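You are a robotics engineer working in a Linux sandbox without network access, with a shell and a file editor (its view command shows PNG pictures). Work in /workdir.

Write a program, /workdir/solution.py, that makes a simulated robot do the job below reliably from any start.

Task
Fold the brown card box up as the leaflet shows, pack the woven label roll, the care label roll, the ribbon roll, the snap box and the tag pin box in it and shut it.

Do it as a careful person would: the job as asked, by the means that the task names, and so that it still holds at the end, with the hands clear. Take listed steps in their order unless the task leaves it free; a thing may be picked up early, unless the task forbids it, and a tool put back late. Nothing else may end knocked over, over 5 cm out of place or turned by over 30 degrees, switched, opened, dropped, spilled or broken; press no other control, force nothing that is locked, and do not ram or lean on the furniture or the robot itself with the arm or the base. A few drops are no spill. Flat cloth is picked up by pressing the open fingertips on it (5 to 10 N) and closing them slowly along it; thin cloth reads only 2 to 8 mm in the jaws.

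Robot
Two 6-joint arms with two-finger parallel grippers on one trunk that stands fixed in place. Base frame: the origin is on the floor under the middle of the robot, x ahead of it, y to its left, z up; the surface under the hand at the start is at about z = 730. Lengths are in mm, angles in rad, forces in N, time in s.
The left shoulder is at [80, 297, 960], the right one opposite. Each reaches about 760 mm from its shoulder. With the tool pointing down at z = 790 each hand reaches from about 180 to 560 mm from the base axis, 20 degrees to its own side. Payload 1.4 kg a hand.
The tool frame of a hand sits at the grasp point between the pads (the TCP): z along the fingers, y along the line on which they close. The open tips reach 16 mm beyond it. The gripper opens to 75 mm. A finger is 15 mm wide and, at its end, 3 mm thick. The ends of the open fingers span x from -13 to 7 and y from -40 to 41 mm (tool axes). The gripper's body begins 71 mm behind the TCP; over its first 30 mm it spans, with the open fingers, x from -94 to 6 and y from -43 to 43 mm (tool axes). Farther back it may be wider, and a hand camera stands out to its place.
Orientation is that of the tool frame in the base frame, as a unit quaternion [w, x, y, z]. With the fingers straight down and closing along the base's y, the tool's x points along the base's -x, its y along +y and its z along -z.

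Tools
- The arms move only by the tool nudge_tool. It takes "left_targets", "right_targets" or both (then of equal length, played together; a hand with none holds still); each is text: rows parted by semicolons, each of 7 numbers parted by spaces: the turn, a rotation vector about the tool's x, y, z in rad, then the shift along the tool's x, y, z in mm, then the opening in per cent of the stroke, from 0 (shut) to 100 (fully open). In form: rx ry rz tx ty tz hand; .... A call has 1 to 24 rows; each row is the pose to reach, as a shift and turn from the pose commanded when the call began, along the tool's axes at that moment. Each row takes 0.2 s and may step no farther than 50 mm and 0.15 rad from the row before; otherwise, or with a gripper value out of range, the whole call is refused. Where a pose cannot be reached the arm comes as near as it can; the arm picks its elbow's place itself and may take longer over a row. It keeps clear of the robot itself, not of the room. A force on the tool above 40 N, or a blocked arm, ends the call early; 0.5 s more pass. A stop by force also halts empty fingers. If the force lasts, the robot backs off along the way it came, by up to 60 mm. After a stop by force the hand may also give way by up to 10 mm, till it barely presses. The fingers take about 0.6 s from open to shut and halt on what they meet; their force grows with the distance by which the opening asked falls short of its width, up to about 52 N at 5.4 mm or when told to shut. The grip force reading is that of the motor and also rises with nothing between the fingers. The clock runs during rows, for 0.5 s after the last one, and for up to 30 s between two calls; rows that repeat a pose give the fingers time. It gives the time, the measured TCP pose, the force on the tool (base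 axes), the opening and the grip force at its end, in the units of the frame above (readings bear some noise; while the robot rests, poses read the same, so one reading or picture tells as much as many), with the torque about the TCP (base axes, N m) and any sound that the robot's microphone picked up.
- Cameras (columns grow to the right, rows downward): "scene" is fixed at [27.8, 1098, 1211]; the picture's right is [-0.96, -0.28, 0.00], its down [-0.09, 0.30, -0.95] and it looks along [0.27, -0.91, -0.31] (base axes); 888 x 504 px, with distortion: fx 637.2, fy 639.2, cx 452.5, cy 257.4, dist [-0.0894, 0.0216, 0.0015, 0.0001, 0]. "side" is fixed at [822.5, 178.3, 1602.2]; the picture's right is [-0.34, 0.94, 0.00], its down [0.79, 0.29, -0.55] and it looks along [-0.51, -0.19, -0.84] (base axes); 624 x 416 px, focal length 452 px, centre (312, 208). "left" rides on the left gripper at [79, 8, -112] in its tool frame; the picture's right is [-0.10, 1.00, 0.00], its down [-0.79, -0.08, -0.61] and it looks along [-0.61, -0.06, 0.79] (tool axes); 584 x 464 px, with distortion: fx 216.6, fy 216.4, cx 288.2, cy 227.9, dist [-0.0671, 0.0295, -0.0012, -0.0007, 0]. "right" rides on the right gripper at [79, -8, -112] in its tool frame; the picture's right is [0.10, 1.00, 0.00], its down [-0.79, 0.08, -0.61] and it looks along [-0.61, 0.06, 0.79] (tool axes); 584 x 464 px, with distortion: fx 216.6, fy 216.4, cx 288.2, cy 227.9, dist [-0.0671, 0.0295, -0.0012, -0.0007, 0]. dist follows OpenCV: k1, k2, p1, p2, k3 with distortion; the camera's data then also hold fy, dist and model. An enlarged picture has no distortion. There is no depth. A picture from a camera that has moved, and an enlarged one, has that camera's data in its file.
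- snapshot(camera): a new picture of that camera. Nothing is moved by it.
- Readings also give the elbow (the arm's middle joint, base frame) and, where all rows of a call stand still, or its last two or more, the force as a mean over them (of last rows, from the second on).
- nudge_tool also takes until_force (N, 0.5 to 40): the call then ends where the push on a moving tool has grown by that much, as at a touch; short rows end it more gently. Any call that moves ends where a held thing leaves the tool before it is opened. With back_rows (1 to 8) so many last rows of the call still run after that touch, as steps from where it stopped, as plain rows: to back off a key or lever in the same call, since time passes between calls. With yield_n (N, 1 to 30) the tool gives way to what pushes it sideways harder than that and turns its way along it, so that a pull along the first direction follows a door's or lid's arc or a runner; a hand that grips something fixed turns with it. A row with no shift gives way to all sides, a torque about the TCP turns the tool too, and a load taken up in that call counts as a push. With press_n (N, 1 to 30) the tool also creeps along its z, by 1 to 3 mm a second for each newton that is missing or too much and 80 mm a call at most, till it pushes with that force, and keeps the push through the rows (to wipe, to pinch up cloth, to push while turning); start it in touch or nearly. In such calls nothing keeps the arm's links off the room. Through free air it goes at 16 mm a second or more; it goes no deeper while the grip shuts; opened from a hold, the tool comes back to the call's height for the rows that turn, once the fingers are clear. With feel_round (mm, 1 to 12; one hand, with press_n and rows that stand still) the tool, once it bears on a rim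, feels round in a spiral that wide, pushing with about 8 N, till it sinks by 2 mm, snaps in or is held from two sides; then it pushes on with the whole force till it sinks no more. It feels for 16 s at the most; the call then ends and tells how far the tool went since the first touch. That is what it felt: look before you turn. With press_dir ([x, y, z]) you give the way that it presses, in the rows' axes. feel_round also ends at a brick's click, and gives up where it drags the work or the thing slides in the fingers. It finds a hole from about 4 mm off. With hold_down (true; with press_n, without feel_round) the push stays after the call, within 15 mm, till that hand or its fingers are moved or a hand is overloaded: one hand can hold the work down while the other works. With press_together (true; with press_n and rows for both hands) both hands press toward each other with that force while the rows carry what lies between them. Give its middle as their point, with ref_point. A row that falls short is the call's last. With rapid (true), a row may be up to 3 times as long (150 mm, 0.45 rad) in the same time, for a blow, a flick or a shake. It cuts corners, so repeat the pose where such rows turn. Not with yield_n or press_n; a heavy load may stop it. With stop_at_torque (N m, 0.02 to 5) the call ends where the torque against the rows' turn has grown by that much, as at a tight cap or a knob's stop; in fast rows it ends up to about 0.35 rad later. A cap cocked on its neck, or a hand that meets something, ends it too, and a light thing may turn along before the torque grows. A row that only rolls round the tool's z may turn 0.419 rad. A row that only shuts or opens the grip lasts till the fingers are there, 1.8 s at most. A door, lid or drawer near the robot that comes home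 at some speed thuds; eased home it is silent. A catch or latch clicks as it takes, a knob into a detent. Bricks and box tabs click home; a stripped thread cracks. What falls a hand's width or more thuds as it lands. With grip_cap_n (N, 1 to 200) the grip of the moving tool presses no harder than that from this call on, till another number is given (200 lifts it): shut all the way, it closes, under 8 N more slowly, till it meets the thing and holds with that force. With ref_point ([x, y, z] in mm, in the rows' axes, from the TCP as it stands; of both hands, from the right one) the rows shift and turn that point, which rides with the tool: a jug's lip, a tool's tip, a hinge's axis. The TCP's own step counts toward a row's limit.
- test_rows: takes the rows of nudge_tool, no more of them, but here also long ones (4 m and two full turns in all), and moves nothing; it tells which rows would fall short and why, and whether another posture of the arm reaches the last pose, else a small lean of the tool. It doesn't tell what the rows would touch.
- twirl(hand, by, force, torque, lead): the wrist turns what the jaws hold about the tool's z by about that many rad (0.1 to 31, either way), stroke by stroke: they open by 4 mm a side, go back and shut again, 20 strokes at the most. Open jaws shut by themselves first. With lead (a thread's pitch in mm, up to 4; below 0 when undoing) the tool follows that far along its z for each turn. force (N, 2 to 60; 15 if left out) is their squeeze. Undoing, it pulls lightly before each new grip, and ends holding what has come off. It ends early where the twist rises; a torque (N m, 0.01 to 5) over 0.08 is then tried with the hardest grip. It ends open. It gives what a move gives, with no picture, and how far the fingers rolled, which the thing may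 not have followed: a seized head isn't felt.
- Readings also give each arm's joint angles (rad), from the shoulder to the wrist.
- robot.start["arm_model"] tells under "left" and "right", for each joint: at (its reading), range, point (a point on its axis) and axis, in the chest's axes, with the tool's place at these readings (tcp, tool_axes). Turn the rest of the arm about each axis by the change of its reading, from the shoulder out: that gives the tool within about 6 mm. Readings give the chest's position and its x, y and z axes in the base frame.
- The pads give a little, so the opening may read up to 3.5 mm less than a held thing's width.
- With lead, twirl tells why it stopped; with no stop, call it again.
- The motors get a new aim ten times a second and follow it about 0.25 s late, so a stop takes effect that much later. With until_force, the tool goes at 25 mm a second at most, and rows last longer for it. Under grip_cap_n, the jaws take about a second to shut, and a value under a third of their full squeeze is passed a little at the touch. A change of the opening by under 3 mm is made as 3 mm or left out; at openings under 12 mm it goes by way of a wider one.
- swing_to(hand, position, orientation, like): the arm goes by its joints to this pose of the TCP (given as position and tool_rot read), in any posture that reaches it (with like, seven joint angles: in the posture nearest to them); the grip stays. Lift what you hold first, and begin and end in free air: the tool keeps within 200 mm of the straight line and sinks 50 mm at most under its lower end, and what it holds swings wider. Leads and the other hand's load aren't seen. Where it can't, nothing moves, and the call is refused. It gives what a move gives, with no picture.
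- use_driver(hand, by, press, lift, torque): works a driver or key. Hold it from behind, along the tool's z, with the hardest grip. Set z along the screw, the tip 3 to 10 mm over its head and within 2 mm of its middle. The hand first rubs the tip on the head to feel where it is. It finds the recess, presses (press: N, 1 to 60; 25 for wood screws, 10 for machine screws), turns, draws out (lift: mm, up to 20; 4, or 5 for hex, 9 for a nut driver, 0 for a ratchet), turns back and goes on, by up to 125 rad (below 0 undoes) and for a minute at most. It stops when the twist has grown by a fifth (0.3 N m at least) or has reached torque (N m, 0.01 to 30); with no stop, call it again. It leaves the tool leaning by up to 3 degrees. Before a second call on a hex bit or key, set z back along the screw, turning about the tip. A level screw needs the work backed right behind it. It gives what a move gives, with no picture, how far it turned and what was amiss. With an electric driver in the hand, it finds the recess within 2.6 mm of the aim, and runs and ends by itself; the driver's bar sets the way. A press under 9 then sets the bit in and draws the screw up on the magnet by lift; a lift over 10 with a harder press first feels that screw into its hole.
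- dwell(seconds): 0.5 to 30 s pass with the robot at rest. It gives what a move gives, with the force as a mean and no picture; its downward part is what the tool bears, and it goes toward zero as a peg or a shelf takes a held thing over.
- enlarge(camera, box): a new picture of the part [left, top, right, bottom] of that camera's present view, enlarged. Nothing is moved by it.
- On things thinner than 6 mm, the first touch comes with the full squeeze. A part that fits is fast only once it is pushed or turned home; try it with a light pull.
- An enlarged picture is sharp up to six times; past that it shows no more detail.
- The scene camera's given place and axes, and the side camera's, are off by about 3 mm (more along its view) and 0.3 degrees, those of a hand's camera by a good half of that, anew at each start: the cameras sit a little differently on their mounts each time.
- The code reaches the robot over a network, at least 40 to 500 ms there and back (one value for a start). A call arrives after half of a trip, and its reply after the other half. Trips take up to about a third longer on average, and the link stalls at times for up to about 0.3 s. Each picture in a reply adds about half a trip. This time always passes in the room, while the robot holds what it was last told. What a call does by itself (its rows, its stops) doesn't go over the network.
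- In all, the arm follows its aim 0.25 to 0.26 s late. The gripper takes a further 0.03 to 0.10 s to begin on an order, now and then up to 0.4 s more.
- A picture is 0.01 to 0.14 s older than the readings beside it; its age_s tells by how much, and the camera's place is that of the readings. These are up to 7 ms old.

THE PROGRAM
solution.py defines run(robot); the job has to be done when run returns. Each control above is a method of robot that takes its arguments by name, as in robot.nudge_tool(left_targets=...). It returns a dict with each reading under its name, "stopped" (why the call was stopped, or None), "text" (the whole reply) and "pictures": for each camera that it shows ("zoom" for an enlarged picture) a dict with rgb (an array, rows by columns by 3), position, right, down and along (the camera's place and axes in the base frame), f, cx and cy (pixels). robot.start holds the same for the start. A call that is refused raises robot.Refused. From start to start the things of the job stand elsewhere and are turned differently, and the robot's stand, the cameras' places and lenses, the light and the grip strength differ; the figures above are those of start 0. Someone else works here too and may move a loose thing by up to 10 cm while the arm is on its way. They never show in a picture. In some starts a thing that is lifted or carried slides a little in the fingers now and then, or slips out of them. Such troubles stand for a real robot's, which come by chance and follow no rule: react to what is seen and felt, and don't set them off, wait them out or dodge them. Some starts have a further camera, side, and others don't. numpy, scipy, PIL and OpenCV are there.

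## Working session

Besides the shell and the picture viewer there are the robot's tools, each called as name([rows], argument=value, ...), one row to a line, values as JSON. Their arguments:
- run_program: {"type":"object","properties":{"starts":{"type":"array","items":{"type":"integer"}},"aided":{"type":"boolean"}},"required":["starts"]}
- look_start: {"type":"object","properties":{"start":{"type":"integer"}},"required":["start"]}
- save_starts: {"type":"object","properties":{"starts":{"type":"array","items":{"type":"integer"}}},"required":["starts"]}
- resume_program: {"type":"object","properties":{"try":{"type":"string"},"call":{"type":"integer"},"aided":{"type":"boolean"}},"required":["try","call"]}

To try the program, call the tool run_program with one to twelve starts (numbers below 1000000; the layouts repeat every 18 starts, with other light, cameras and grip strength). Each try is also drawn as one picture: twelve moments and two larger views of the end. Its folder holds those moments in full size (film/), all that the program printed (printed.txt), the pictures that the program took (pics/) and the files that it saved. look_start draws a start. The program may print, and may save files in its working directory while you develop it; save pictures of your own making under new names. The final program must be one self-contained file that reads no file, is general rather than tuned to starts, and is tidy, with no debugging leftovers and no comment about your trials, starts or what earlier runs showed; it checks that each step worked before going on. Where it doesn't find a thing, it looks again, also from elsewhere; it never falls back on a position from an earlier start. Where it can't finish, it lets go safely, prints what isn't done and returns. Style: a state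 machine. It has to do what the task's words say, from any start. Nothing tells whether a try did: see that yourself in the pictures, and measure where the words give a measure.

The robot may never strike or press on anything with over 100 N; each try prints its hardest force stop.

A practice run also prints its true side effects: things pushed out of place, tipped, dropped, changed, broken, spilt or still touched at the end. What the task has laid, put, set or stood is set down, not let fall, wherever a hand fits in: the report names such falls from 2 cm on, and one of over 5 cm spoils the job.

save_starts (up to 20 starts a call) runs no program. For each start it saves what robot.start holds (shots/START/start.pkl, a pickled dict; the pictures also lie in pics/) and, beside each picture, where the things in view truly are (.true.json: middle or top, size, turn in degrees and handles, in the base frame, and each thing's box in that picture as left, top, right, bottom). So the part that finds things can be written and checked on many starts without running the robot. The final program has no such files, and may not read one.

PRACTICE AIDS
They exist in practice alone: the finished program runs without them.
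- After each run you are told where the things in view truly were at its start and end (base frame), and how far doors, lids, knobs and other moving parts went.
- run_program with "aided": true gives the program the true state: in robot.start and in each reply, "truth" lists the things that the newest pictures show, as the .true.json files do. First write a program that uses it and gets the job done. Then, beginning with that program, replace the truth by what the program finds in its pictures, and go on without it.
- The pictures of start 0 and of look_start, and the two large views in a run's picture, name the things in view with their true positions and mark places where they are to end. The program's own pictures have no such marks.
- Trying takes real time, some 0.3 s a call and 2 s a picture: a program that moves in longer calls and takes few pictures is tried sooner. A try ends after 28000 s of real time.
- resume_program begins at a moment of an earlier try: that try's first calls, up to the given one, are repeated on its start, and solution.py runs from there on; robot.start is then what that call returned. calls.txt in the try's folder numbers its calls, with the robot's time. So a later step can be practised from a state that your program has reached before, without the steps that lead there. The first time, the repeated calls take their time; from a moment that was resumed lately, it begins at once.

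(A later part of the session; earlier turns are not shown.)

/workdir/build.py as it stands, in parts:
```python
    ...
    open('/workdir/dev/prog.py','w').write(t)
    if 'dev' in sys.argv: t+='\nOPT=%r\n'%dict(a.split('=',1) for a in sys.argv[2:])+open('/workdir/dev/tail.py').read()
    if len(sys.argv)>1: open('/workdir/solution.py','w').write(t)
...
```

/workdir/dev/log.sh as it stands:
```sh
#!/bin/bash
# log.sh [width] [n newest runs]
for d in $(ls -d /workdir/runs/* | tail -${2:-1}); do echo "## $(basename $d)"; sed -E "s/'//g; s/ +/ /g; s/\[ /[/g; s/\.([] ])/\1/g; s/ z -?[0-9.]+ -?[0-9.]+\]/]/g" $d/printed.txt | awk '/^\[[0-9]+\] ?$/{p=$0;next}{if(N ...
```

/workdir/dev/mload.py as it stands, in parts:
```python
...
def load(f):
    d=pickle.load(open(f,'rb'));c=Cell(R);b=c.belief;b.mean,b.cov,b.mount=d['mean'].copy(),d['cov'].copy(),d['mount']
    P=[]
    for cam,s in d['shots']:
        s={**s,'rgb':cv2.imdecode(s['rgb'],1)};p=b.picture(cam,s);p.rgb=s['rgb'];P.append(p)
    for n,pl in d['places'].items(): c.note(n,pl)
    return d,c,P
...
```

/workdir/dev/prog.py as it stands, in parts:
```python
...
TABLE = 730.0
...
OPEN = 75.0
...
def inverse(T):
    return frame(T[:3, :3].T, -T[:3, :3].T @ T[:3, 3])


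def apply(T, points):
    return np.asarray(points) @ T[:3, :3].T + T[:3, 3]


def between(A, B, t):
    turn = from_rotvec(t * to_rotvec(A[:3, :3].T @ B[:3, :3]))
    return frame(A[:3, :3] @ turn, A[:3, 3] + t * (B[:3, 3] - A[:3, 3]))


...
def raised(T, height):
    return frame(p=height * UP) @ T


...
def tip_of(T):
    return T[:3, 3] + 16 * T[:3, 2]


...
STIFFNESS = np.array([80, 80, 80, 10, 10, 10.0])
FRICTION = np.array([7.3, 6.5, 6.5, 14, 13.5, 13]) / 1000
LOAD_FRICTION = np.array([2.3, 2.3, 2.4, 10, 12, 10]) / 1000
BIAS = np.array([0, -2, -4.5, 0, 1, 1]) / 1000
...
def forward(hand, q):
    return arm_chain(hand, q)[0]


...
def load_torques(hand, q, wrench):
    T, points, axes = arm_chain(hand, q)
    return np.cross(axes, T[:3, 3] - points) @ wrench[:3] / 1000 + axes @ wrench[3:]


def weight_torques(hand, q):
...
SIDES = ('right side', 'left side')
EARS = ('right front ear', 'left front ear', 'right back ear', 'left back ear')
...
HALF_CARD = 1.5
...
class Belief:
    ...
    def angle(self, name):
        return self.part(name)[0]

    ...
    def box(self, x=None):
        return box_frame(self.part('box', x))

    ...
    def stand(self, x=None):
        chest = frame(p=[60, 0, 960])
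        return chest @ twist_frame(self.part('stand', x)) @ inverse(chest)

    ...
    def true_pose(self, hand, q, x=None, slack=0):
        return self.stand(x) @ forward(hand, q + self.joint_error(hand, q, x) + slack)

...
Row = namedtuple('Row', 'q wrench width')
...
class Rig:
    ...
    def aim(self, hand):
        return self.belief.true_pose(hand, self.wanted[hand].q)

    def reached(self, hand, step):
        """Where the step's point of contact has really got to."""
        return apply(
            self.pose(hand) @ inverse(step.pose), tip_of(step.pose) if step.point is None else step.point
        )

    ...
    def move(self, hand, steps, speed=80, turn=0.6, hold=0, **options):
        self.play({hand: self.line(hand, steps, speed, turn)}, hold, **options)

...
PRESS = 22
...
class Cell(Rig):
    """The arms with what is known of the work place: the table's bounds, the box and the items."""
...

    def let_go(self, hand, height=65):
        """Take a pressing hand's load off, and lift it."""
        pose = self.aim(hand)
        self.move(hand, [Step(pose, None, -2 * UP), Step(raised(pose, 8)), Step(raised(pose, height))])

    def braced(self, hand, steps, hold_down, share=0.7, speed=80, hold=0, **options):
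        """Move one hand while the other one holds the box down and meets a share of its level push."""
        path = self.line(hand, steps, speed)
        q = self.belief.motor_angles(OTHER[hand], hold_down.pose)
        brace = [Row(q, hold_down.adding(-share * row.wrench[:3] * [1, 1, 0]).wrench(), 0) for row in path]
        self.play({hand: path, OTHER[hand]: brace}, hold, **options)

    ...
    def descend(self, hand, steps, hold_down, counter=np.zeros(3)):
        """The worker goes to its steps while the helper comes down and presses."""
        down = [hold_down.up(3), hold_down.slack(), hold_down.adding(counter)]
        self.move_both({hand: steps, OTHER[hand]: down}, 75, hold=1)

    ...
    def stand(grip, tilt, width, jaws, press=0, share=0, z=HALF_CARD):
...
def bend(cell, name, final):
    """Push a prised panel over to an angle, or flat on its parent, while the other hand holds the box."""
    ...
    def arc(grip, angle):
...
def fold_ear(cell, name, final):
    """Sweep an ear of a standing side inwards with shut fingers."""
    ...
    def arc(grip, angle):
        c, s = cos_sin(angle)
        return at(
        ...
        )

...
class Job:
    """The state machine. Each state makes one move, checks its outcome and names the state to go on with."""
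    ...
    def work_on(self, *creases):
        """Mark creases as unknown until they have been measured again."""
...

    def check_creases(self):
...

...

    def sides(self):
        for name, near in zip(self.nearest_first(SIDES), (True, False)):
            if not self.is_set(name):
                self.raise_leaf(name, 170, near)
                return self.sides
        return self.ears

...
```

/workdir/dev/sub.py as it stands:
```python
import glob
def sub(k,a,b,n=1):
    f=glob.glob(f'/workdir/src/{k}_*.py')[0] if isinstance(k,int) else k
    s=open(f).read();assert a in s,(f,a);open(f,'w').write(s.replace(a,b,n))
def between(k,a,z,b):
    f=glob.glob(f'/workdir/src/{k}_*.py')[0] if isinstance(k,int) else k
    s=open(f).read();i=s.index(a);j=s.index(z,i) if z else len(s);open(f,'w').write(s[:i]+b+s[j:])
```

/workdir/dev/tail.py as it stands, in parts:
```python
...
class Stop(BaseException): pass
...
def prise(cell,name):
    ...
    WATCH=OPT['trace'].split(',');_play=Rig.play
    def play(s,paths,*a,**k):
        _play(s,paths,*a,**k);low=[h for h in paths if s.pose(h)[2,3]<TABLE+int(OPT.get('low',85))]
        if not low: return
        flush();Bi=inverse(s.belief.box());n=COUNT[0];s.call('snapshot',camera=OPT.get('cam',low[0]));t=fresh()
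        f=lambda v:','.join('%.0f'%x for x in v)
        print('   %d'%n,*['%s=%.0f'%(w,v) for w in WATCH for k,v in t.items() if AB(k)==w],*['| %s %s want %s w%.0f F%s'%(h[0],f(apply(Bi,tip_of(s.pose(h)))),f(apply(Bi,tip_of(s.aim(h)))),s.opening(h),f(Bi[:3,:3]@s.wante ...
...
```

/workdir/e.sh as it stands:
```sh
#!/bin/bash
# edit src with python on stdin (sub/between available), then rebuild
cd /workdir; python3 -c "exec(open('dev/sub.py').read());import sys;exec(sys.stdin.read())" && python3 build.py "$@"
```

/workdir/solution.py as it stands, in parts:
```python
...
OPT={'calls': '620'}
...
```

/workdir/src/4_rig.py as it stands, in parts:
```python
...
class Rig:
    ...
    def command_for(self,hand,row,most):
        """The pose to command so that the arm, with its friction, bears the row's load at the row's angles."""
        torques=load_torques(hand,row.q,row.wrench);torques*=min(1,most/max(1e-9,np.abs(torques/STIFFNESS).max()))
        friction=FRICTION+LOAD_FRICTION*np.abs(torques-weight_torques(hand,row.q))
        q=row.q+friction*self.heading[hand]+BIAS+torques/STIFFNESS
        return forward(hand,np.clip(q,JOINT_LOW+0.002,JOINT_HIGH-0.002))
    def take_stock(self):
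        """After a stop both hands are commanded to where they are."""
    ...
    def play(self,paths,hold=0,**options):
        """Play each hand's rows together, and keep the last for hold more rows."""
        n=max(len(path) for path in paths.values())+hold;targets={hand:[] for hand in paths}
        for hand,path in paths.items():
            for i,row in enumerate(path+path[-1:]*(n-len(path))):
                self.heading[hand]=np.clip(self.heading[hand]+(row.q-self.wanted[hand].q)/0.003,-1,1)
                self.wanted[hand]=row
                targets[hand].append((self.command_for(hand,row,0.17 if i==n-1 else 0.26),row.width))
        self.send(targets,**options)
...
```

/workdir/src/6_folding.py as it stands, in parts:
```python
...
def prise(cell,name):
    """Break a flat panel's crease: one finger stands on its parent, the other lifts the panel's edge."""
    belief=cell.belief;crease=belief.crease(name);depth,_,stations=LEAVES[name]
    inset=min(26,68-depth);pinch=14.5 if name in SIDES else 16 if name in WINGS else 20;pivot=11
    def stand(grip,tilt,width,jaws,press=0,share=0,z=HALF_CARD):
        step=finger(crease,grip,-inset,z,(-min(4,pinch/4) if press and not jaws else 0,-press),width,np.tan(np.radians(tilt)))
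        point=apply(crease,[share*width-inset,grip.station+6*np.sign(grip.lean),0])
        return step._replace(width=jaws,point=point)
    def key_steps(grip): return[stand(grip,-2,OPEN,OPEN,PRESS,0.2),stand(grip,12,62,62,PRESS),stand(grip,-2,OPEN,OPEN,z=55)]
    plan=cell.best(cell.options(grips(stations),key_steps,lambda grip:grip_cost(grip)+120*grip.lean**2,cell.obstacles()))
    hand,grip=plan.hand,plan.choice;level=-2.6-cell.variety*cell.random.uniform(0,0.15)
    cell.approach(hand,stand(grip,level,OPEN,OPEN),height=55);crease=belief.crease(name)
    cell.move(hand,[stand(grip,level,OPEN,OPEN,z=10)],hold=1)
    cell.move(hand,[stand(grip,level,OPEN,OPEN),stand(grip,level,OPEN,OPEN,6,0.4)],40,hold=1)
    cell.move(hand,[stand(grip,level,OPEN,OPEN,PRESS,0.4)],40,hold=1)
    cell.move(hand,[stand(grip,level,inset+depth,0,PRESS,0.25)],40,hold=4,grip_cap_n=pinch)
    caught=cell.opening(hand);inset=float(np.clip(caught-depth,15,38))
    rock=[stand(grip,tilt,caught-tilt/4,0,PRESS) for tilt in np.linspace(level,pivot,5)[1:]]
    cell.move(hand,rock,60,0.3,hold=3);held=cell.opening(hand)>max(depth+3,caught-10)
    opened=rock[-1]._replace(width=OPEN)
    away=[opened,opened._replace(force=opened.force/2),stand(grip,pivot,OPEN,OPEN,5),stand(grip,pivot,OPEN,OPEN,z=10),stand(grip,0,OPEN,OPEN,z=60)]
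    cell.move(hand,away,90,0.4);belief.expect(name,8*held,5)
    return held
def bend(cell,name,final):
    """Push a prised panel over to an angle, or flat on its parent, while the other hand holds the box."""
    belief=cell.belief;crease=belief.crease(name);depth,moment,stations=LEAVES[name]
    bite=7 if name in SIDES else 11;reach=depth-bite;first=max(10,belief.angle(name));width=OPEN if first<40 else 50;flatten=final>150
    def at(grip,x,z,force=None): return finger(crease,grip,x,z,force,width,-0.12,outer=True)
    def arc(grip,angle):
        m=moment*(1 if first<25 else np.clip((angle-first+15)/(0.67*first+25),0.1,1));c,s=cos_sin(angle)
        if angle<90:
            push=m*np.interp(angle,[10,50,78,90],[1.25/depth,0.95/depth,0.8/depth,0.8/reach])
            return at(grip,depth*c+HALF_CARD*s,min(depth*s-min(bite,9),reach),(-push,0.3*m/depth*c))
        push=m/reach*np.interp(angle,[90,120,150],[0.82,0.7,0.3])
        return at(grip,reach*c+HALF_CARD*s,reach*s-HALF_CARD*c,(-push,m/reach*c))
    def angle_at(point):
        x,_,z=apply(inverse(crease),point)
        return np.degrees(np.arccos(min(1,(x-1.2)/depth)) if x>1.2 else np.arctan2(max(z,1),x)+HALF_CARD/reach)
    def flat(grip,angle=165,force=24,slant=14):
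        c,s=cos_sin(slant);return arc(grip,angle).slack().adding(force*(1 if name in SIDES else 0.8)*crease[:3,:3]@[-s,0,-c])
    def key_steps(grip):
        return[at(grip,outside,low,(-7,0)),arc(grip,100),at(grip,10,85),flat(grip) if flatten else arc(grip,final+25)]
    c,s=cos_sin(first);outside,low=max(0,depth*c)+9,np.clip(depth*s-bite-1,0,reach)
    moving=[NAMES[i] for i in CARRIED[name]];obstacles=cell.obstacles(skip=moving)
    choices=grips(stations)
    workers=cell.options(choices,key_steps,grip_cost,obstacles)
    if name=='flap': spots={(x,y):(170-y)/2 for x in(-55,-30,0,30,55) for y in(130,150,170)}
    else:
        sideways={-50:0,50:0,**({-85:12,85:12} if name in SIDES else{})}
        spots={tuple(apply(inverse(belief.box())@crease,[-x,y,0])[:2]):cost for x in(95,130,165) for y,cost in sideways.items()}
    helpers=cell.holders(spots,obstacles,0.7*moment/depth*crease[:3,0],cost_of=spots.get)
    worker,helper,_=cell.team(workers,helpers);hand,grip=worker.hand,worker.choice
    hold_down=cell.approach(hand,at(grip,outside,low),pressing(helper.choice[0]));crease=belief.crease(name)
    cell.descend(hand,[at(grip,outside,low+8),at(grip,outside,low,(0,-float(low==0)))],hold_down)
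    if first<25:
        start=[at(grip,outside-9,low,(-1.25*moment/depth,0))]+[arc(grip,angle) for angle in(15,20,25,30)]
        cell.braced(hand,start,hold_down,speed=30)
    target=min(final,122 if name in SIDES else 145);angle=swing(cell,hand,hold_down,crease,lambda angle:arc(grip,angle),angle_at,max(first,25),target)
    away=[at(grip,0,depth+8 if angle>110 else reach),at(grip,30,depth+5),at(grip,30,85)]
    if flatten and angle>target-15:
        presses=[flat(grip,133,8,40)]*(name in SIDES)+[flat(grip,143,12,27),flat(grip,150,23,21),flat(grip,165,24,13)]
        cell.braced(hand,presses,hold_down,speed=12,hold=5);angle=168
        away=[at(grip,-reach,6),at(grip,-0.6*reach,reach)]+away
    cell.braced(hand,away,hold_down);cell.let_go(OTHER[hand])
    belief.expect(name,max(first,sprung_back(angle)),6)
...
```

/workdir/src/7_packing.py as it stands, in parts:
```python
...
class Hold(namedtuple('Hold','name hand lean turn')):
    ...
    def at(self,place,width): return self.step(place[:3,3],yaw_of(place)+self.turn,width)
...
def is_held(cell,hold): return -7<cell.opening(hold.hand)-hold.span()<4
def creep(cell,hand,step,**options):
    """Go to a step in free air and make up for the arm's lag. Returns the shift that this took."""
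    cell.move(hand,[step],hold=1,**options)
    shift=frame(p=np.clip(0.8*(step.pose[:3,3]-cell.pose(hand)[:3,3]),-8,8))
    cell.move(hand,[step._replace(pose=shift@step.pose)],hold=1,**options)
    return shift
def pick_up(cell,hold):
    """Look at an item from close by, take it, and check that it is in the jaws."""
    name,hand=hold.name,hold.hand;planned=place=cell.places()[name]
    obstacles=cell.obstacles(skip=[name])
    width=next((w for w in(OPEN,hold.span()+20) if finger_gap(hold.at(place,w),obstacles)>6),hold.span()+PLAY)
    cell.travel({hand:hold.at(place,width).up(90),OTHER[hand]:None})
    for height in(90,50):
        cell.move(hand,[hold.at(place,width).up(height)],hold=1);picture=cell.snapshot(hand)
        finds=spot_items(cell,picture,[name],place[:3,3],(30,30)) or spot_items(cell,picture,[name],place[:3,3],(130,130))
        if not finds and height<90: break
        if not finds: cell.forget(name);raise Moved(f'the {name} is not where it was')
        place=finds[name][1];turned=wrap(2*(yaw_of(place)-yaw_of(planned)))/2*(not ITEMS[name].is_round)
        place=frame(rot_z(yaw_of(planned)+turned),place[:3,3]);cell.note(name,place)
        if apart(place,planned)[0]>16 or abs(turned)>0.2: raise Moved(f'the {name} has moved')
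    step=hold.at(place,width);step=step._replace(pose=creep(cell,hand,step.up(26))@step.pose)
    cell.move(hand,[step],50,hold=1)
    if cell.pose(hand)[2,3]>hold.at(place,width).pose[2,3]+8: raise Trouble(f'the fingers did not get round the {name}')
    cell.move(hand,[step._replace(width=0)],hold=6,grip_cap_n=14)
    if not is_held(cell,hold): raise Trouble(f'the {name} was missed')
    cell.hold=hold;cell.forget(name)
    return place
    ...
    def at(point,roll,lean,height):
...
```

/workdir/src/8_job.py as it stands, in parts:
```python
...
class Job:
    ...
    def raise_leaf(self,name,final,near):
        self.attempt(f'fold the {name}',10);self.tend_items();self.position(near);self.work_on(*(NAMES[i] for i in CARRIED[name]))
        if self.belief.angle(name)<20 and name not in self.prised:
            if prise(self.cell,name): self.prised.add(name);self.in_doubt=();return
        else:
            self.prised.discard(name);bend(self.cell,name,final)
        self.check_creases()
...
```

run_program(starts=[4,0,7], aided=true)

```text
start 4: the program ran to its end; ended at 1071 s after 584 calls; force stops 0; side effects: none; picture: runs/066_start4/film.png
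truly, at the start (base frame, mm): brown card box middle [379.0, 28.0, 731.0], turned 177.0 degrees; woven label roll middle [491.0, -284.0, 739.0], turned 12.0 degrees; brown card box inside top [379.0, 26.0, 733.0], turned 177.0 degrees; care label roll middle [602.0, -163.0, 740.0], turned -83.0 degrees; ribbon roll middle [576.0, 24.0, 738.0], turned -171.0 degrees; snap box middle [693.0, 242.0, 740.0], turned 122.0 degrees; tag pin box middle [600.0, 123.0, 740.0], turned -125.0 degrees; brown card box wall top middle [384.0, 143.0, 731.0], turned to -0.0 degrees (shut 90.0, open 0.0); brown card box inner wall middle [386.0, 168.0, 731.0], turned to 0.0 degrees (shut 90.0, open 0.0); brown card box front wall middle [383.0, 117.0, 731.0], turned to -0.0 degrees (shut 90.0, open 0.0); brown card box right front ear middle [264.0, 125.0, 731.0], turned to -0.0 degrees (shut 90.0, open 0.0); brown card box left front ear middle [502.0, 114.0, 731.0], turned to -0.0 degrees (shut 90.0, open 0.0); brown card box right side middle [260.0, 33.0, 731.0], turned to 0.0 degrees (shut 90.0, open 0.0); brown card box left side middle [498.0, 22.0, 731.0], turned to 0.0 degrees (shut 90.0, open 0.0); brown card box back wall middle [375.0, -62.0, 731.0], turned to -0.0 degrees (shut 90.0, open 0.0); brown card box right back ear middle [256.0, -56.0, 731.0], turned to 0.0 degrees (shut 90.0, open 0.0)
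truly, at the end (base frame, mm): brown card box middle [387.0, 43.0, 732.0], turned -178.0 degrees; woven label roll middle [491.0, -284.0, 739.0], turned 12.0 degrees; brown card box inside top [387.0, 41.0, 733.0], turned -178.0 degrees; care label roll middle [602.0, -163.0, 740.0], turned -83.0 degrees; ribbon roll middle [572.0, 214.0, 738.0], turned -139.0 degrees; snap box middle [693.0, 242.0, 740.0], turned 122.0 degrees; tag pin box middle [600.0, 123.0, 740.0], turned -125.0 degrees; small square tray middle [370.0, 410.0, 741.0], turned -90.0 degrees; brown card box lid flap middle [398.0, -209.0, 735.0], turned to 11.0 degrees (shut 90.0, open 0.0); brown card box right lid wing middle [304.0, -137.0, 748.0], turned to 96.8 degrees (shut 90.0, open 0.0); spare label bundle middle [335.0, 522.0, 742.0], turned -84.0 degrees; brown card box wall top middle [384.0, 107.0, 777.0], turned to 87.1 degrees (shut 90.0, open 0.0); thread reel middle [415.0, 520.0, 757.0], turned 90.0 degrees; brown card box right front ear middle [316.0, 104.0, 754.0], turned to 89.6 degrees (shut 90.0, open 0.0); brown card box front wall middle [384.0, 110.0, 754.0], turned to 89.3 degrees (shut 90.0, open 0.0); brown card box lid middle [394.0, -130.0, 732.0], turned to 0.0 degrees (shut 90.0, open 0.0)
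truly, parts that move: brown card box wall top turns from 90 (shut) to 0 (open) degrees: -0 at the start, -0.2 to 98.3 on the way, 87.1 at the end; brown card box inner wall turns from 90 (shut) to 0 (open) degrees: 0 at the start, 0 to 110.3 on the way, 92 at the end; brown card box front wall turns from 90 (shut) to 0 (open) degrees: -0 at the start, -12 to 92.5 on the way, 89.3 at the end; brown card box right front ear turns from 90 (shut) to 0 (open) degrees: -0 at the start, -78.9 to 147.5 on the way, 89.6 at the end; brown card box left front ear turns from 90 (shut) to 0 (open) degrees: -0 at the start, -27.1 to 150 on the way, 89.6 at the end; brown card box right side turns from 90 (shut) to 0 (open) degrees: 0 at the start, 0 to 161.3 on the way, 89.7 at the end; brown card box left side turns from 90 (shut) to 0 (open) degrees: 0 at the start, 0 to 148.9 on the way, 89.3 at the end; brown card box back wall turns from 90 (shut) to 0 (open) degrees: -0 at the start, -0.6 to 6.4 on the way, -0 at the end

start 0: the program ran to its end; ended at 1139 s after 600 calls; force stops 0; side effects: none; picture: runs/066_start0/film.png
truly, at the start (base frame, mm): brown card box middle [298.0, 76.0, 731.0], turned 165.0 degrees; woven label roll middle [548.0, 105.0, 739.0], turned 156.0 degrees; brown card box inside top [297.0, 74.0, 733.0], turned 165.0 degrees; care label roll middle [503.0, 11.0, 740.0], turned -30.0 degrees; ribbon roll middle [464.0, 189.0, 738.0], turned -179.0 degrees; snap box middle [585.0, -54.0, 740.0], turned 93.0 degrees; tag pin box middle [476.0, 308.0, 740.0], turned 46.0 degrees; brown card box inner wall middle [333.0, 212.0, 731.0], turned to 0.0 degrees (shut 90.0, open 0.0); brown card box wall top middle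 [326.0, 187.0, 731.0], turned to -0.0 degrees (shut 90.0, open 0.0); brown card box front wall middle [320.0, 162.0, 731.0], turned to -0.0 degrees (shut 90.0, open 0.0); brown card box right front ear middle [205.0, 195.0, 731.0], turned to -0.0 degrees (shut 90.0, open 0.0); brown card box lid flap middle [234.0, -169.0, 731.0], turned to 0.0 degrees (shut 90.0, open 0.0); brown card box left front ear middle [436.0, 135.0, 731.0], turned to -0.0 degrees (shut 90.0, open 0.0); brown card box right side middle [182.0, 106.0, 731.0], turned to 0.0 degrees (shut 90.0, open 0.0); small square tray middle [270.0, 460.0, 741.0], turned -90.0 degrees; brown card box left lid wing middle [359.0, -122.0, 731.0], turned to 0.0 degrees (shut 90.0, open 0.0)
truly, at the end (base frame, mm): brown card box middle [375.0, 30.0, 732.0], turned -176.0 degrees; woven label roll middle [548.0, 105.0, 739.0], turned 156.0 degrees; brown card box inside top [375.0, 28.0, 733.0], turned -176.0 degrees; care label roll middle [363.0, 286.0, 740.0], turned 0.0 degrees; ribbon roll middle [543.0, 238.0, 738.0], turned 91.0 degrees; snap box middle [585.0, -54.0, 740.0], turned 93.0 degrees; tag pin box middle [476.0, 308.0, 740.0], turned 46.0 degrees; small square tray middle [270.0, 460.0, 741.0], turned -90.0 degrees; brown card box lid flap middle [393.0, -222.0, 735.0], turned to 11.1 degrees (shut 90.0, open 0.0); brown card box right lid wing middle [294.0, -152.0, 748.0], turned to 86.6 degrees (shut 90.0, open 0.0); brown card box wall top middle [370.0, 93.0, 777.0], turned to 90.1 degrees (shut 90.0, open 0.0); brown card box lid middle [387.0, -143.0, 732.0], turned to 0.0 degrees (shut 90.0, open 0.0); thread reel middle [315.0, 570.0, 757.0], turned 90.0 degrees; brown card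 box right front ear middle [302.0, 88.0, 754.0], turned to 89.6 degrees (shut 90.0, open 0.0); folded yellow t-shirt middle [475.0, 500.0, 761.0], turned -89.0 degrees; brown card box front wall middle [370.0, 96.0, 754.0], turned to 89.3 degrees (shut 90.0, open 0.0)
truly, parts that move: brown card box inner wall turns from 90 (shut) to 0 (open) degrees: 0 at the start, 0 to 107.1 on the way, 89 at the end; brown card box wall top turns from 90 (shut) to 0 (open) degrees: -0 at the start, -0.2 to 98.6 on the way, 90.1 at the end; brown card box front wall turns from 90 (shut) to 0 (open) degrees: -0 at the start, -0.6 to 94 on the way, 89.3 at the end; brown card box right front ear turns from 90 (shut) to 0 (open) degrees: -0 at the start, -78.8 to 145.8 on the way, 89.6 at the end; brown card box lid flap turns from 90 (shut) to 0 (open) degrees: 0 at the start, 0 to 28.8 on the way, 11.1 at the end; brown card box left front ear turns from 90 (shut) to 0 (open) degrees: -0 at the start, -27.3 to 143.9 on the way, 89.6 at the end; brown card box right side turns from 90 (shut) to 0 (open) degrees: 0 at the start, 0 to 161.5 on the way, 89.6 at the end; brown card box left lid wing turns from 90 (shut) to 0 (open) degrees: 0 at the start, 0 to 172 on the way, 95.9 at the end

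start 7: the program ran to its end; ended at 509 s after 310 calls; force stops 0; side effects: none; picture: runs/066_start7/film.png
truly, at the start (base frame, mm): brown card box middle [428.0, -28.0, 731.0], turned -174.0 degrees; woven label roll middle [641.0, 102.0, 739.0], turned -88.0 degrees; brown card box inside top [428.0, -30.0, 733.0], turned -174.0 degrees; care label roll middle [599.0, -294.0, 740.0], turned 52.0 degrees; ribbon roll middle [630.0, -89.0, 738.0], turned 119.0 degrees; snap box middle [524.0, 220.0, 740.0], turned 90.0 degrees; tag pin box middle [632.0, -18.0, 740.0], turned 92.0 degrees; brown card box right back ear middle [319.0, -129.0, 731.0], turned to 0.0 degrees (shut 90.0, open 0.0); brown card box right lid wing middle [338.0, -215.0, 731.0], turned to 0.0 degrees (shut 90.0, open 0.0); brown card box right front ear middle [300.0, 50.0, 731.0], turned to -0.0 degrees (shut 90.0, open 0.0); brown card box back wall middle [437.0, -117.0, 731.0], turned to -0.0 degrees (shut 90.0, open 0.0); brown card box inner wall middle [413.0, 111.0, 731.0], turned to 0.0 degrees (shut 90.0, open 0.0); brown card box lid middle [446.0, -201.0, 731.0], turned to -0.0 degrees (shut 90.0, open 0.0); brown card box wall top middle [415.0, 86.0, 731.0], turned to -0.0 degrees (shut 90.0, open 0.0); brown card box front wall middle [418.0, 60.0, 731.0], turned to -0.0 degrees (shut 90.0, open 0.0); brown card box right side middle [309.0, -41.0, 731.0], turned to 0.0 degrees (shut 90.0, open 0.0)
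truly, at the end (base frame, mm): brown card box middle [396.0, 26.0, 731.0], turned -176.0 degrees; woven label roll middle [641.0, 102.0, 739.0], turned -88.0 degrees; brown card box inside top [396.0, 24.0, 733.0], turned -176.0 degrees; care label roll middle [599.0, -294.0, 740.0], turned 52.0 degrees; ribbon roll middle [630.0, -89.0, 738.0], turned 119.0 degrees; snap box middle [609.0, 223.0, 740.0], turned 32.0 degrees; tag pin box middle [529.0, -374.0, 740.0], turned -5.0 degrees; small square tray middle [370.0, 360.0, 741.0], turned -90.0 degrees; spare label bundle middle [335.0, 472.0, 742.0], turned -84.0 degrees; thread reel middle [415.0, 470.0, 757.0], turned 90.0 degrees; brown card box lid flap middle [413.0, -226.0, 732.0], turned to 0.2 degrees (shut 90.0, open 0.0); brown card box right lid wing middle [299.0, -157.0, 732.0], turned to 0.3 degrees (shut 90.0, open 0.0); brown card box inner wall middle [387.0, 166.0, 732.0], turned to 0.1 degrees (shut 90.0, open 0.0); brown card box right front ear middle [275.0, 103.0, 753.0], turned to -40.1 degrees (shut 90.0, open 0.0); brown card box wall top middle [389.0, 141.0, 732.0], turned to -0.1 degrees (shut 90.0, open 0.0); brown card box lid middle [407.0, -147.0, 732.0], turned to -0.0 degrees (shut 90.0, open 0.0)
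truly, parts that move: brown card box right back ear turns from 90 (shut) to 0 (open) degrees: 0 at the start, -78.9 to 0.3 on the way, -40.4 at the end; brown card box right lid wing turns from 90 (shut) to 0 (open) degrees: 0 at the start, 0 to 0.4 on the way, 0.3 at the end; brown card box right front ear turns from 90 (shut) to 0 (open) degrees: -0 at the start, -78.9 to 4 on the way, -40.1 at the end; brown card box back wall turns from 90 (shut) to 0 (open) degrees: -0 at the start, -0.6 to 0.2 on the way, 0 at the end; brown card box inner wall turns from 90 (shut) to 0 (open) degrees: 0 at the start, 0 to 0.2 on the way, 0.1 at the end; brown card box lid turns from 90 (shut) to 0 (open) degrees: -0 at the start, -0.2 to 0.2 on the way, -0 at the end; brown card box wall top turns from 90 (shut) to 0 (open) degrees: -0 at the start, -0.1 to 0.4 on the way, -0.1 at the end; brown card box front wall turns from 90 (shut) to 0 (open) degrees: -0 at the start, -0.1 to 5.2 on the way, 0 at the end
```

```bash
cd /workdir; L(){ sed -E "s/'//g; s/ +/ /g; s/\[ /[/g; s/\.([] ])/\1/g; s/ z -?[0-9.]+ -?[0-9.]+\]/]/g; s/ \(\[[^)]*\)//g; s/LOOK@[0-9]+ True \([0-9.]+\) \[[^]]*\]//g; s/ @[0-9]+ (1.0[0-9]|0.9[0-9]) / /; s/\[[-0-9.]+ [-0-9.]+ [-0-9.]+\]//" $1/printed.txt | awk '/^\[[0-9]+\] ?$/{p=$0;next}{if(NF)printf "%s%s",(/^>|^hold|^[a-z]+:|^Not|^stop|^DONE/?"\n":" "),p $0;p=""}' | cut -c1-${2:-200}; }; declare -f L > dev/L.sh; L runs/066_start4 210 | tail -n +5
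```

```text
> set_down  way n10 zmax34 s25 to [579 211 730]
[49]> slide_box  L s25 ((0,-140),left,0,0,9) R s25 ((0,200),right,0,0,9) gap179  401,22,182 
> prise right side L s25 (0,0,-1) (0.0 z2 w75) (0.7 z1 w75) (0.5 z1 w64) (-0.1 z1 w63) = True
[69]> bend right side 170 R s25 (25,-0.15,1) L s25 gap31  403,15,184 rs=52/52 rfe=0/0 rbe=2/0
[86]> bend right side 170 R s25 (25,0,1) L s25 gap33  402,15,184 rs=90/89 rfe=-40/-41 rbe=-41/-41
[100]> slide_box  L s25 ((0,-140),left,0,0,9) R s25 ((0,200),right,0,0,9) gap169  381,25,184 
> prise left side L s20 (25,-0.15,1) (-0.1 z1 w75) (0.1 z-1 w75) (-0.4 z-2 w68) (-0.3 z-2 w66) = True
[120]> bend left side 170 L s23 (25,-0.3,1) R s25 gap31  385,25,185 ls=85/85 lfe=-12/-12 lbe=-13/-13
[137]> fold_ear right front ear 140 L s21 (R,0,22.1) R s25 gap73  381,8,188 rs=89/89 rfe=4/5
[152]> fold_ear right front ear 140 L s25 (R,0,16) R s25 gap99  381,3,188 rs=89/89 rfe=5/5
[167]> fold_ear right front ear 140 L s25 (R,0,16.1) R s25 gap67  383,2,188 rs=89 rfe=6/7
[182]> fold_ear right front ear 140 L s25 (R,0.4,16.2) R s25 gap43  384,2,188 rs=86/86 rfe=83/79
[195]> fold_ear left front ear 140 L s25 (R,0.4,14.6) R s25 gap98  385,1,188 ls=76/76 lfe=83/83
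[209]> slide_box  L s25 ((0,-140),left,0,0,9) R s25 ((0,200),right,0,0,9) gap143  381,26,185 
> fold_ear right back ear 160 R s21 (R,0,20.1) L s25 gap36  382,25,185 rs=83 rbe=93/93
[234]> fold_ear left back ear 160 R s25 (R,0.4,16.3) L s25 gap31  383,25,184 ls=71/71 lbe=91/91
[249]> set_panel right side 95 R s25 (0,0,-1)  384,24,184 rs=90
[259]> set_panel left side 95 L s16 (25,0.5,-1)  387,20,184 ls=86/86
[269]> lift_front False L s25 (0,0,1) R s25 gap37
> lift_front True L s25 (0,0,1) R s25 gap34  385,20,184 rs=83/83 front=45/45 top=3/5 inner=3/1
[293]> roll_front L s25 (15,0,1) R s23 gap39 STOP@302 stopped in row 3 (left hand): the held t = False  @322 0.85 385,19,184 rs=83/89 rfe=82/86 front=50/51 top=48/57 inner=50/40
[322]> roll_front L s25 (-15,-0.15,1) R s24 gap39 STOP@331 stopped in row 3 (left hand): the held t @341 heard: click, click = True  385,20,184 ls=90 lfe=90/90 front=89/89 top=86/87 inner=93/92
[354]> slide_box  L s25 ((0,-20),left,0,0,6) R s25 ((0,200),right,0,0,12) gap42  409,27,184 
> prise right wing R s25 (0,0,1) (0.3 z-0 w75) (0.6 z-2 w74) (0.4 z-2 w62) (0.3 z-2 w60) = True
[374]> bend right wing 170 R s25 (26,-0.15,-1) L s15 gap61 STOP@380 stopped in row 5 (left hand): the arm wa
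cover: stopped: stopped in row 5 (left hand): the arm was blocked (hand on something outside); the commanded pose is now the measured one
> withdraw  406,27,184 rw=9
[389]> prise right wing R s25 (26,0,1) (-0.1 z1 w75) (0.6 z-1 w75) (1.4 z-1 w60) (1.5 z-2 w53) = True
[398]> bend right wing 170 R s25 (26,-0.15,-1) L s18 gap36  402,25,184 rw=99/97
[416]> slide_box  L s25 ((0,-20),left,0,0,6) R s25 ((0,200),right,0,0,12) gap41  381,24,184 
> prise left wing R s25 (0,0,-1) (-0.1 z-1 w75) (-0.0 z-5 w74) (-0.2 z-5 w60) (-1.3 z-6 w58) = True
[436]> bend left wing 170 R s24 (-13,0,1) L s25 gap47  386,21,183 lw=98/98
[455]> prise flap R s24 (0,0,-1) (-0.1 z-1 w75) (0.3 z-3 w74) (-0.1 z-3 w60) (0.2 z-3 w51) = True
[464]> bend flap 95 R s24 (55,-0.15,-1) L s12 gap31 STOP@468 stopped in row 11 (left hand): the arm w
cover: stopped: stopped in row 11 (left hand): the arm was blocked (hand on something outside); the commanded pose is now the measured one
> withdraw  383,22,182 flap=8/6
[477]> prise flap R s24 (0,0,-1) (0.1 z1 w74) (0.3 z-1 w74) (1.0 z-2 w52) (0.8 z-3 w37) = False  382,24,182 flap=9/6
[490]> prise flap R s24 (0,0,-1) (0.1 z1 w75) (0.9 z-1 w74) (1.2 z-2 w53) (1.1 z-4 w34) = False  382,26,183 flap=8/6
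[503]> prise flap R s24 (0,0,-1) (0.1 z1 w74) (0.5 z-1 w74) (1.3 z-2 w53) (1.0 z-3 w36) = False  382,27,183 flap=7/6
[516]> prise flap R s25 (0,0.15,-1) (-0.1 z0 w75) (0.2 z-2 w74) (0.7 z-2 w55) (1.6 z-3 w37) = False  382,27,182 flap=9/8
[529]> prise flap R s25 (-25,0,-1) (0.1 z1 w75) (0.5 z-1 w74) (1.2 z-2 w52) (1.2 z-3 w34) = False  382,27,182 flap=10/9
[542]> prise flap R s25 (-55,0,-1) (0.2 z0 w74) (0.9 z-2 w74) (0.4 z-2 w58) (1.6 z-3 w36) = False  384,30,182  flap=10/10
[555]> prise flap R s20 (25,0,-1) (0.1 z-0 w75) (0.5 z-3 w74) (0.2 z-3 w58) (0.6 z-3 w44) = False  384,33,182 flap=10/10
[568]> prise flap R s25 (-25,0,-1) (0.2 z-0 w75) (1.0 z-2 w75) (0.5 z-2 w59) (1.2 z-3 w39) = False  384,38,182  flap=11/11
[581]Not done: could not fold the flap (state cover) The box is not shut Still to pack: woven label roll, care label roll, ribbon roll, snap box, tag pin box.
```

```bash
cd /workdir; . dev/L.sh; L runs/066_start7 190 | tail -n +12 | head -9; L runs/066_start7 190 | tail -3;  L runs/066_start0 210 | grep -A9 roll_front | head -14
```

```text
[95]> prise right side R s25 (0,0,1) (0.0 z1 w75) (0.7 z-0 w75) (1.0 z-1 w59) (0.1 z-1 w58) = True
[104]> bend right side 170 R s25 (25,-0.15,1) L s25 gap42  460,15,-171 rs=4 rfe=2/1 rbe=1/0
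[119]> prise right side R s25 (0,0,1) (0.3 z1 w74) (0.7 z0 w74) (1.3 z-1 w58) (0.4 z-1 w57) = True
[128]> bend right side 170 R s25 (25,-0.3,1) L s25 gap31  461,14,-170 rs=89/88 rfe=-40/-40 rbe=-41/-40
[144]> slide_box  L s25 ((0,-140),left,0,0,9) R s25 ((0,200),right,0,0,9) gap174  388,28,-174 
> prise left side L s21 (25,-0.15,1) (-0.1 z-0 w74) (0.0 z-3 w74) (-0.1 z-4 w69) (-1.2 z-6 w45) = False  392,28,-174 ls=0/0 lfe=1/1 lbe=0/0
[168]> prise left side L s18 (25,-0.15,1) (-0.1 z0 w75) (0.3 z-3 w75) (0.3 z-3 w68) (-2.2 z-8 w34) = False  394,29,-174 ls=1/0 lfe=1/1 lbe=1/0
[181]> slide_box  L s25 ((0,-140),left,0.25,0,9) R s25 ((0,200),right,0,0,9) gap212  386,26,-175 
> prise left side L s21 (25,-0.15,1) (0.2 z1 w74) (0.8 z-2 w74) (0.6 z-3 w67) (-2.6 z-7 w25) = False  390,27,-175 ls=1/0 lfe=1/1 lbe=1/0
[282]> prise left side L s17 (25,-0.15,1) (-0.3 z1 w74) (0.4 z-2 w74) (0.4 z-4 w70) (-1.9 z-7 w40) = False  393,27,-176 ls=0/0 lfe=2/1 lbe=1/0
[295]> prise left side L s25 (25,-0.3,1) (0.0 z2 w75) (0.6 z-2 w74) (0.4 z-3 w68) (-2.4 z-8 w34) = False  395,28,-176 ls=0/0 lfe=2/1 lbe=1/0
[308]Not done: could not fold the left side (state sides) The box is not shut Still to pack: woven label roll, care label roll, ribbon roll, snap box, tag pin box.
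[277]> roll_front L s25 (0,0,1) R s24 gap44 STOP@285 stopped in row 3 (left hand): the held t STOP@287 stopped in row 3 (left hand): the held t = False  @307 0.82 379,21,181  rs=83/90 ls=82/85 rfe=80/87 front=5
[307]> roll_front L s25 (-15,-0.15,1) R s24 gap45 STOP@317 stopped in row 3 (left hand): the held t @326 heard: click, click = True  380,23,181  ls=90 lfe=90/90 front=89/89 top=86/90 inner=93/89
[339]> prise right wing R s22 (0,0.15,1) (0.1 z0 w74) (0.4 z-1 w74) (0.6 z-2 w61) (-0.9 z-3 w38) = False  376,23,181 rw=5
[352]> prise right wing R s18 (0,0.15,1) (0.2 z1 w75) (0.5 z-0 w74) (1.2 z-1 w58) (-3.0 z-6 w0) = False  371,25,180 rw=3
[365]> prise right wing R s13 (13,0.15,1) (0.0 z2 w75) (0.5 z0 w74) (1.4 z-1 w56) (-2.9 z-6 w0) = False  367,27,179 rw=3
[378]> prise right wing R s8 (26,0.15,1) (0.3 z1 w75) (0.7 z-0 w74) (1.0 z-1 w62) (-1.5 z-4 w28) = False  364,27,179 rw=2
[391]> slide_box  L s25 ((0,-20),left,0.25,0,6) R s25 ((0,200),right,0,0,12) gap66  384,26,183 
> prise right wing R s21 (0,0,1) (0.1 z2 w75) (0.5 z1 w74) (1.8 z-0 w63) (1.2 z-1 w56) = True
[411]> bend right wing 170 R s25 (26,-0.3,-1) L s24 gap37  380,25,183 rw=88/87
[429]> prise left wing R s25 (0,0,-1) (0.1 z-1 w75) (0.0 z-3 w74) (-0.4 z-4 w62) (-1.1 z-4 w60) = True
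[438]> bend left wing 170 R s25 (-26,0.15,1) L s25 gap37  386,21,181  lw=82/82
```

```bash
cd /workdir; ./e.sh dev calls=150 resume=/workdir/runs/066_start4/s0137.pkl trace=rs,rfe low=30 split=3 cam=side <<'EOF'
between(4,"        torques=load_torques(hand,row.q,row.wrench);torques*=","        return forward(hand,np.clip(q","""        torques=load_torques(hand,row.q,row.wrench)
        friction=(FRICTION+LOAD_FRICTION*np.abs(torques-weight_torques(hand,row.q)))*self.heading[hand]+BIAS
        room=(most-friction*np.sign(torques))*STIFFNESS/np.maximum(np.abs(torques),1e-9)
        q=row.q+friction+min(1,room.min())*torques/STIFFNESS
""")
sub(4,"0.17 if i==n-1 else 0.26","0.175 if i==n-1 else 0.28")
sub(6,"inset=min(26,68-depth)","inset=min(25,66-depth)")
sub(6,"    cell.move(hand,[stand(grip,level,OPEN,OPEN,z=10)],hold=1)\n","    crease=creep(cell,hand,stand(grip,level,OPEN,OPEN,z=10))@crease\n")
sub(6,"cell.move(hand,[stand(grip,level,OPEN,OPEN,PRESS,0.4)],40,hold=1)","crease=belief.crease(name);cell.move(hand,[stand(grip,level,OPEN,OPEN,PRESS,0.4)],40,hold=1)")
s=open('/workdir/src/7_packing.py').read();a=s.index('def creep(');b=s.index('def pick_up(');cr=s[a:b];open('/workdir/src/7_packing.py','w').write((s[:a]+s[b:]).replace('creep(cell,hand,','cell.creep(hand,'))
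cr=''.join('    '+l for l in cr.replace('cell','self').splitlines(True))
sub(5,"    def let_go(self",cr+"    def let_go(self")
sub(6,"creep(cell,hand,stand","cell.creep(hand,stand")
sub(6,"outside,low=max(0,depth*c)+9,np.clip(depth*s-bite-1,0,reach)","outside,low=max(0,depth*c)+9,-HALF_CARD if first<25 else min(depth*s-bite-2,reach-1)")
between(6,"    cell.descend(hand,[at(grip,outside,low+8)","        cell.braced(hand,start","""    touch=at(grip,outside,low,(0,-5*(first<25)));cell.descend(hand,[at(grip,outside,low+8),touch],hold_down)
    if first<25:
        crease=raised(crease,np.clip(cell.reached(hand,touch)[2]-touch.point[2]+0.5,-6,6))
        start=[at(grip,outside-9,low,(-1.25*moment/depth,-1))]*2+[arc(grip,angle) for angle in(15,20,25,30)]
""")
sub(6,"bite=7 if name in SIDES else 11","bite=7.5 if name in SIDES else 10")
between(8,"        if self.belief.angle(name)<20 and name not in self.prised:","    def sides(","""        if self.belief.angle(name)>=20 or name in self.prised:
            self.prised.discard(name);bend(self.cell,name,final);self.check_creases();return
        if not prise(self.cell,name): self.check_creases()
        if self.belief.angle(name)>4.5: self.prised.add(name)
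        self.work_on()
""")
sub('dev/tail.py',"    def play(s,paths,*a,**k):\n        _play(s,paths,*a,**k);low=","""    def play(s,paths,*a,**k):
        n=int(OPT.get('split',999));m=max(map(len,paths.values()))
        if m>n and any(s.aim(h)[2,3]<TABLE+60 and s.belief.true_pose(h,paths[h][-1].q)[2,3]<TABLE+60 for h in paths):
            play(s,{h:p[:n] for h,p in paths.items()},**k);return play(s,{h:p[n:] or p[-1:] for h,p in paths.items()},*a,**k)
        _play(s,paths,*a,**k);low=""")
EOF
```

```text
3133 lines; long: [1032, 1159, 2481]
```

resume_program(try="066_start4", call=137, aided=true)

```text
start 4: the program ran to its end; ended at 282 s after 29 calls; force stops 0; side effects: none; picture: runs/067_start4/film.png
truly, at the start (base frame, mm): brown card box middle [379.0, 28.0, 731.0], turned 177.0 degrees; woven label roll middle [491.0, -284.0, 739.0], turned 12.0 degrees; brown card box inside top [379.0, 26.0, 733.0], turned 177.0 degrees; care label roll middle [602.0, -163.0, 740.0], turned -83.0 degrees; ribbon roll middle [576.0, 24.0, 738.0], turned -171.0 degrees; snap box middle [693.0, 242.0, 740.0], turned 122.0 degrees; tag pin box middle [600.0, 123.0, 740.0], turned -125.0 degrees; brown card box wall top middle [384.0, 143.0, 731.0], turned to -0.0 degrees (shut 90.0, open 0.0); brown card box inner wall middle [386.0, 168.0, 731.0], turned to 0.0 degrees (shut 90.0, open 0.0); brown card box front wall middle [383.0, 117.0, 731.0], turned to -0.0 degrees (shut 90.0, open 0.0); brown card box right front ear middle [264.0, 125.0, 731.0], turned to -0.0 degrees (shut 90.0, open 0.0); brown card box left front ear middle [502.0, 114.0, 731.0], turned to -0.0 degrees (shut 90.0, open 0.0); brown card box right side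 middle [260.0, 33.0, 731.0], turned to 0.0 degrees (shut 90.0, open 0.0); brown card box left side middle [498.0, 22.0, 731.0], turned to 0.0 degrees (shut 90.0, open 0.0); brown card box back wall middle [375.0, -62.0, 731.0], turned to -0.0 degrees (shut 90.0, open 0.0); brown card box right back ear middle [256.0, -56.0, 731.0], turned to 0.0 degrees (shut 90.0, open 0.0)
truly, at the end (base frame, mm): brown card box middle [385.0, 27.0, 732.0], turned -175.0 degrees; woven label roll middle [491.0, -284.0, 739.0], turned 12.0 degrees; brown card box inside top [385.0, 25.0, 733.0], turned -175.0 degrees; care label roll middle [602.0, -163.0, 740.0], turned -83.0 degrees; ribbon roll middle [572.0, 214.0, 738.0], turned -139.0 degrees; snap box middle [693.0, 242.0, 740.0], turned 122.0 degrees; tag pin box middle [600.0, 123.0, 740.0], turned -125.0 degrees; brown card box inner wall middle [373.0, 167.0, 732.0], turned to 1.2 degrees (shut 90.0, open 0.0); brown card box wall top middle [375.0, 141.0, 732.0], turned to 1.0 degrees (shut 90.0, open 0.0); brown card box back wall middle [393.0, -62.0, 732.0], turned to 0.1 degrees (shut 90.0, open 0.0); brown card box right back ear middle [279.0, -66.0, 754.0], turned to -40.7 degrees (shut 90.0, open 0.0); brown card box front wall middle [377.0, 116.0, 732.0], turned to -0.8 degrees (shut 90.0, open 0.0); brown card box right front ear middle [283.0, 110.0, 755.0], turned to 4.7 degrees (shut 90.0, open 0.0); brown card box lid middle [400.0, -146.0, 731.0], turned to 0.1 degrees (shut 90.0, open 0.0); brown card box left front ear middle [481.0, 127.0, 754.0], turned to -12.5 degrees (shut 90.0, open 0.0); brown card box left back ear middle [496.0, -52.0, 753.0], turned to -12.7 degrees (shut 90.0, open 0.0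)
truly, parts that move: brown card box wall top turns from 90 (shut) to 0 (open) degrees: -0 at the start, -0.1 to 5 on the way, 1 at the end; brown card box inner wall turns from 90 (shut) to 0 (open) degrees: 0 at the start, 0 to 3.6 on the way, 1.2 at the end; brown card box front wall turns from 90 (shut) to 0 (open) degrees: -0 at the start, -11.1 to 0.5 on the way, -0.8 at the end; brown card box right front ear turns from 90 (shut) to 0 (open) degrees: -0 at the start, -78.9 to 32.2 on the way, 4.7 at the end; brown card box left front ear turns from 90 (shut) to 0 (open) degrees: -0 at the start, -27.1 to 0.5 on the way, -12.5 at the end; brown card box right side turns from 90 (shut) to 0 (open) degrees: 0 at the start, 0 to 161.3 on the way, 89.1 at the end; brown card box left side turns from 90 (shut) to 0 (open) degrees: 0 at the start, 0 to 148.9 on the way, 84.8 at the end; brown card box back wall turns from 90 (shut) to 0 (open) degrees: -0 at the start, -0.3 to 6.4 on the way, 0.1 at the end
```

```bash
cd /workdir; dev/log.sh 120 1 | head -22;  ls runs/067*/pics/*side.png | sed 's/.*\///' | tr '\n' ' '
```

```text
## 067_start4
[137]> fold_ear right front ear 140 L s21 (R,0,22.1) R s25 ([397 -124 749],0) gap73
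 141 rs=89 rfe=-41 | l 167,-67,12 want 165,-67,10 w0 F0,0,0
 143 rs=85 rfe=-18 | l 147,-88,11 want 153,-87,11 w0 F-2,-1,0
 145 rs=85 rfe=9 | l 118,-100,11 want 131,-103,11 w0 F-2,-0,0
 147 rs=93 rfe=25 | l 94,-107,11 want 108,-111,11 w0 F-2,0,0
 149 rs=97 rfe=28 | l 85,-109,12 want 90,-112,11 w0 F-2,1,0
 151 rs=103 rfe=28 | l 81,-109,13 want 73,-105,11 w0 F-1,1,0
 @166 0.99 383,24,185 rs=89 rfe=5/5
[166]stopped at 166
175_side.png 177_side.png 179_side.png 181_side.png 183_side.png 185_side.png 
```

```bash
cd /workdir; cat > dev/off.py <<'EOF'
"""offline helpers: state(file) -> Job with that state; plan-only by raising at approach"""
from mload import *
class Halt(BaseException): pass
def state(f):
    d=pickle.load(open(f,'rb'));j=Job(R);c=j.cell;b=c.belief
    for k in 'commanded heading adrift near_edge far_bound right_bound left_bound items packed variety reply'.split(): setattr(c,k,d[k])
    c.wanted={h:Row(*w) for h,w in d['wanted'].items()};b.mean,b.cov,b.mount=d['mean'],d['cov'],d['mount'];c.variety=0
    return j,c,b
EOF
cat > /tmp/t.py <<'EOF'
import sys;sys.path.insert(0,'/workdir/dev')
from off import *
np.set_printoptions(precision=2,suppress=True)
j,c,b=state('/workdir/runs/066_start4/s0137.pkl');T=Cell.team
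def team(w,h):
    r=T(w,h)
    for o in [r[0]]+[o for o in w if o.hand=='left'][:2]+[o for o in w if o.hand=='right'][:2]: print('  ',o.hand,'s%.0f'%o.slack,'z',o.choice[0][:2,2],'slope',-o.choice[0][:2,0],o.choice[1],np.round(o.choice[2:],2))
    print('   gap %.0f'%r[2],apply(inverse(b.box()),tip_of(r[1].choice[0])).round());raise Halt
Cell.team=staticmethod(team)
for n in EARS:
    print(n)
    try: fold_ear(c,n,140 if 'front' in n else 160)
    except Halt: pass
EOF
./e.sh <<'EOF'
sub(6,"choices.append((*choice,4*abs(out)+6*abs(side)+25*tipping+0.3*(reach-lever)))","choices.append((*choice,4*abs(out)+6*abs(side)+50*tipping+0.3*(reach-lever),tipping))")
sub(6,"0.45*np.arange(-4,5),(0,0.4))","0.45*np.arange(-4,5),(0,0.4,0.8))")
EOF
time python3 /tmp/t.py
```

```text
3013 lines; long: [1032, 1159, 2483]
right front ear
   left s13 z [-0.23 -0.06] slope [0.74 0.64] 0.8 [25.98  0.53]
   left s19 z [-0.34 -0.2 ] slope [0.7 0.6] 0.8 [31.37  0.61]
   left s13 z [-0.23 -0.06] slope [0.74 0.64] 0.8 [25.98  0.53]
   right s18 z [-0.17  0.1 ] slope [0.52 0.86] 0.8 [32.45  0.58]
   right s9 z [0.1  0.17] slope [0.51 0.84] 0.8 [25.52  0.52]
   gap 37 [-50. 150.   2.]
left front ear
   left s25 z [ 0.42 -0.52] slope [ 0.82 -0.14] 0 [25.28  0.37]
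   left s25 z [ 0.42 -0.52] slope [ 0.82 -0.14] 0 [25.28  0.37]
   left s25 z [ 0.5 -0.4] slope [ 0.76 -0.22] 0 [28.34  0.46]
   right s15 z [0.62 0.23] slope [-0.66  0.66] 0 [36.94  0.62]
   right s17 z [0.57 0.13] slope [ 0.69 -0.62] 0 [44.7   0.78]
   gap 94 [ -0. 150.   2.]
right back ear
   right s25 z [-0.25  0.28] slope [ 0.42 -0.84] 0 [36.73  0.68]
   left s18 z [0.16 0.11] slope [ 0.18 -0.98] 0 [31.46  0.54]
   left s25 z [-0.16 -0.11] slope [ 0.58 -0.82] 0.4 [39.74  0.76]
   right s25 z [-0.25  0.28] slope [ 0.42 -0.84] 0 [36.73  0.68]
   right s24 z [-0.35  0.18] slope [ 0.38 -0.87] 0 [36.58  0.66]
   gap 60 [  0. -95.   2.]
left back ear
   right s25 z [0.12 0.48] slope [0.56 0.69] 0.4 [28.91  0.44]
   left s12 z [ 0.39 -0.1 ] slope [-0.74 -0.63] 0 [34.16  0.63]
   left s16 z [ 0.28 -0.25] slope [-0.79 -0.6 ] 0 [41.22  0.79]
   right s25 z [0.12 0.48] slope [0.56 0.69] 0.4 [28.91  0.44]
   right s25 z [0.36 0.56] slope [0.8  0.22] 0.4 [32.52  0.51]
   gap 32 [ 50. -95.   2.]
real	0m8.352s
user	0m7.952s
sys	0m0.210s
```

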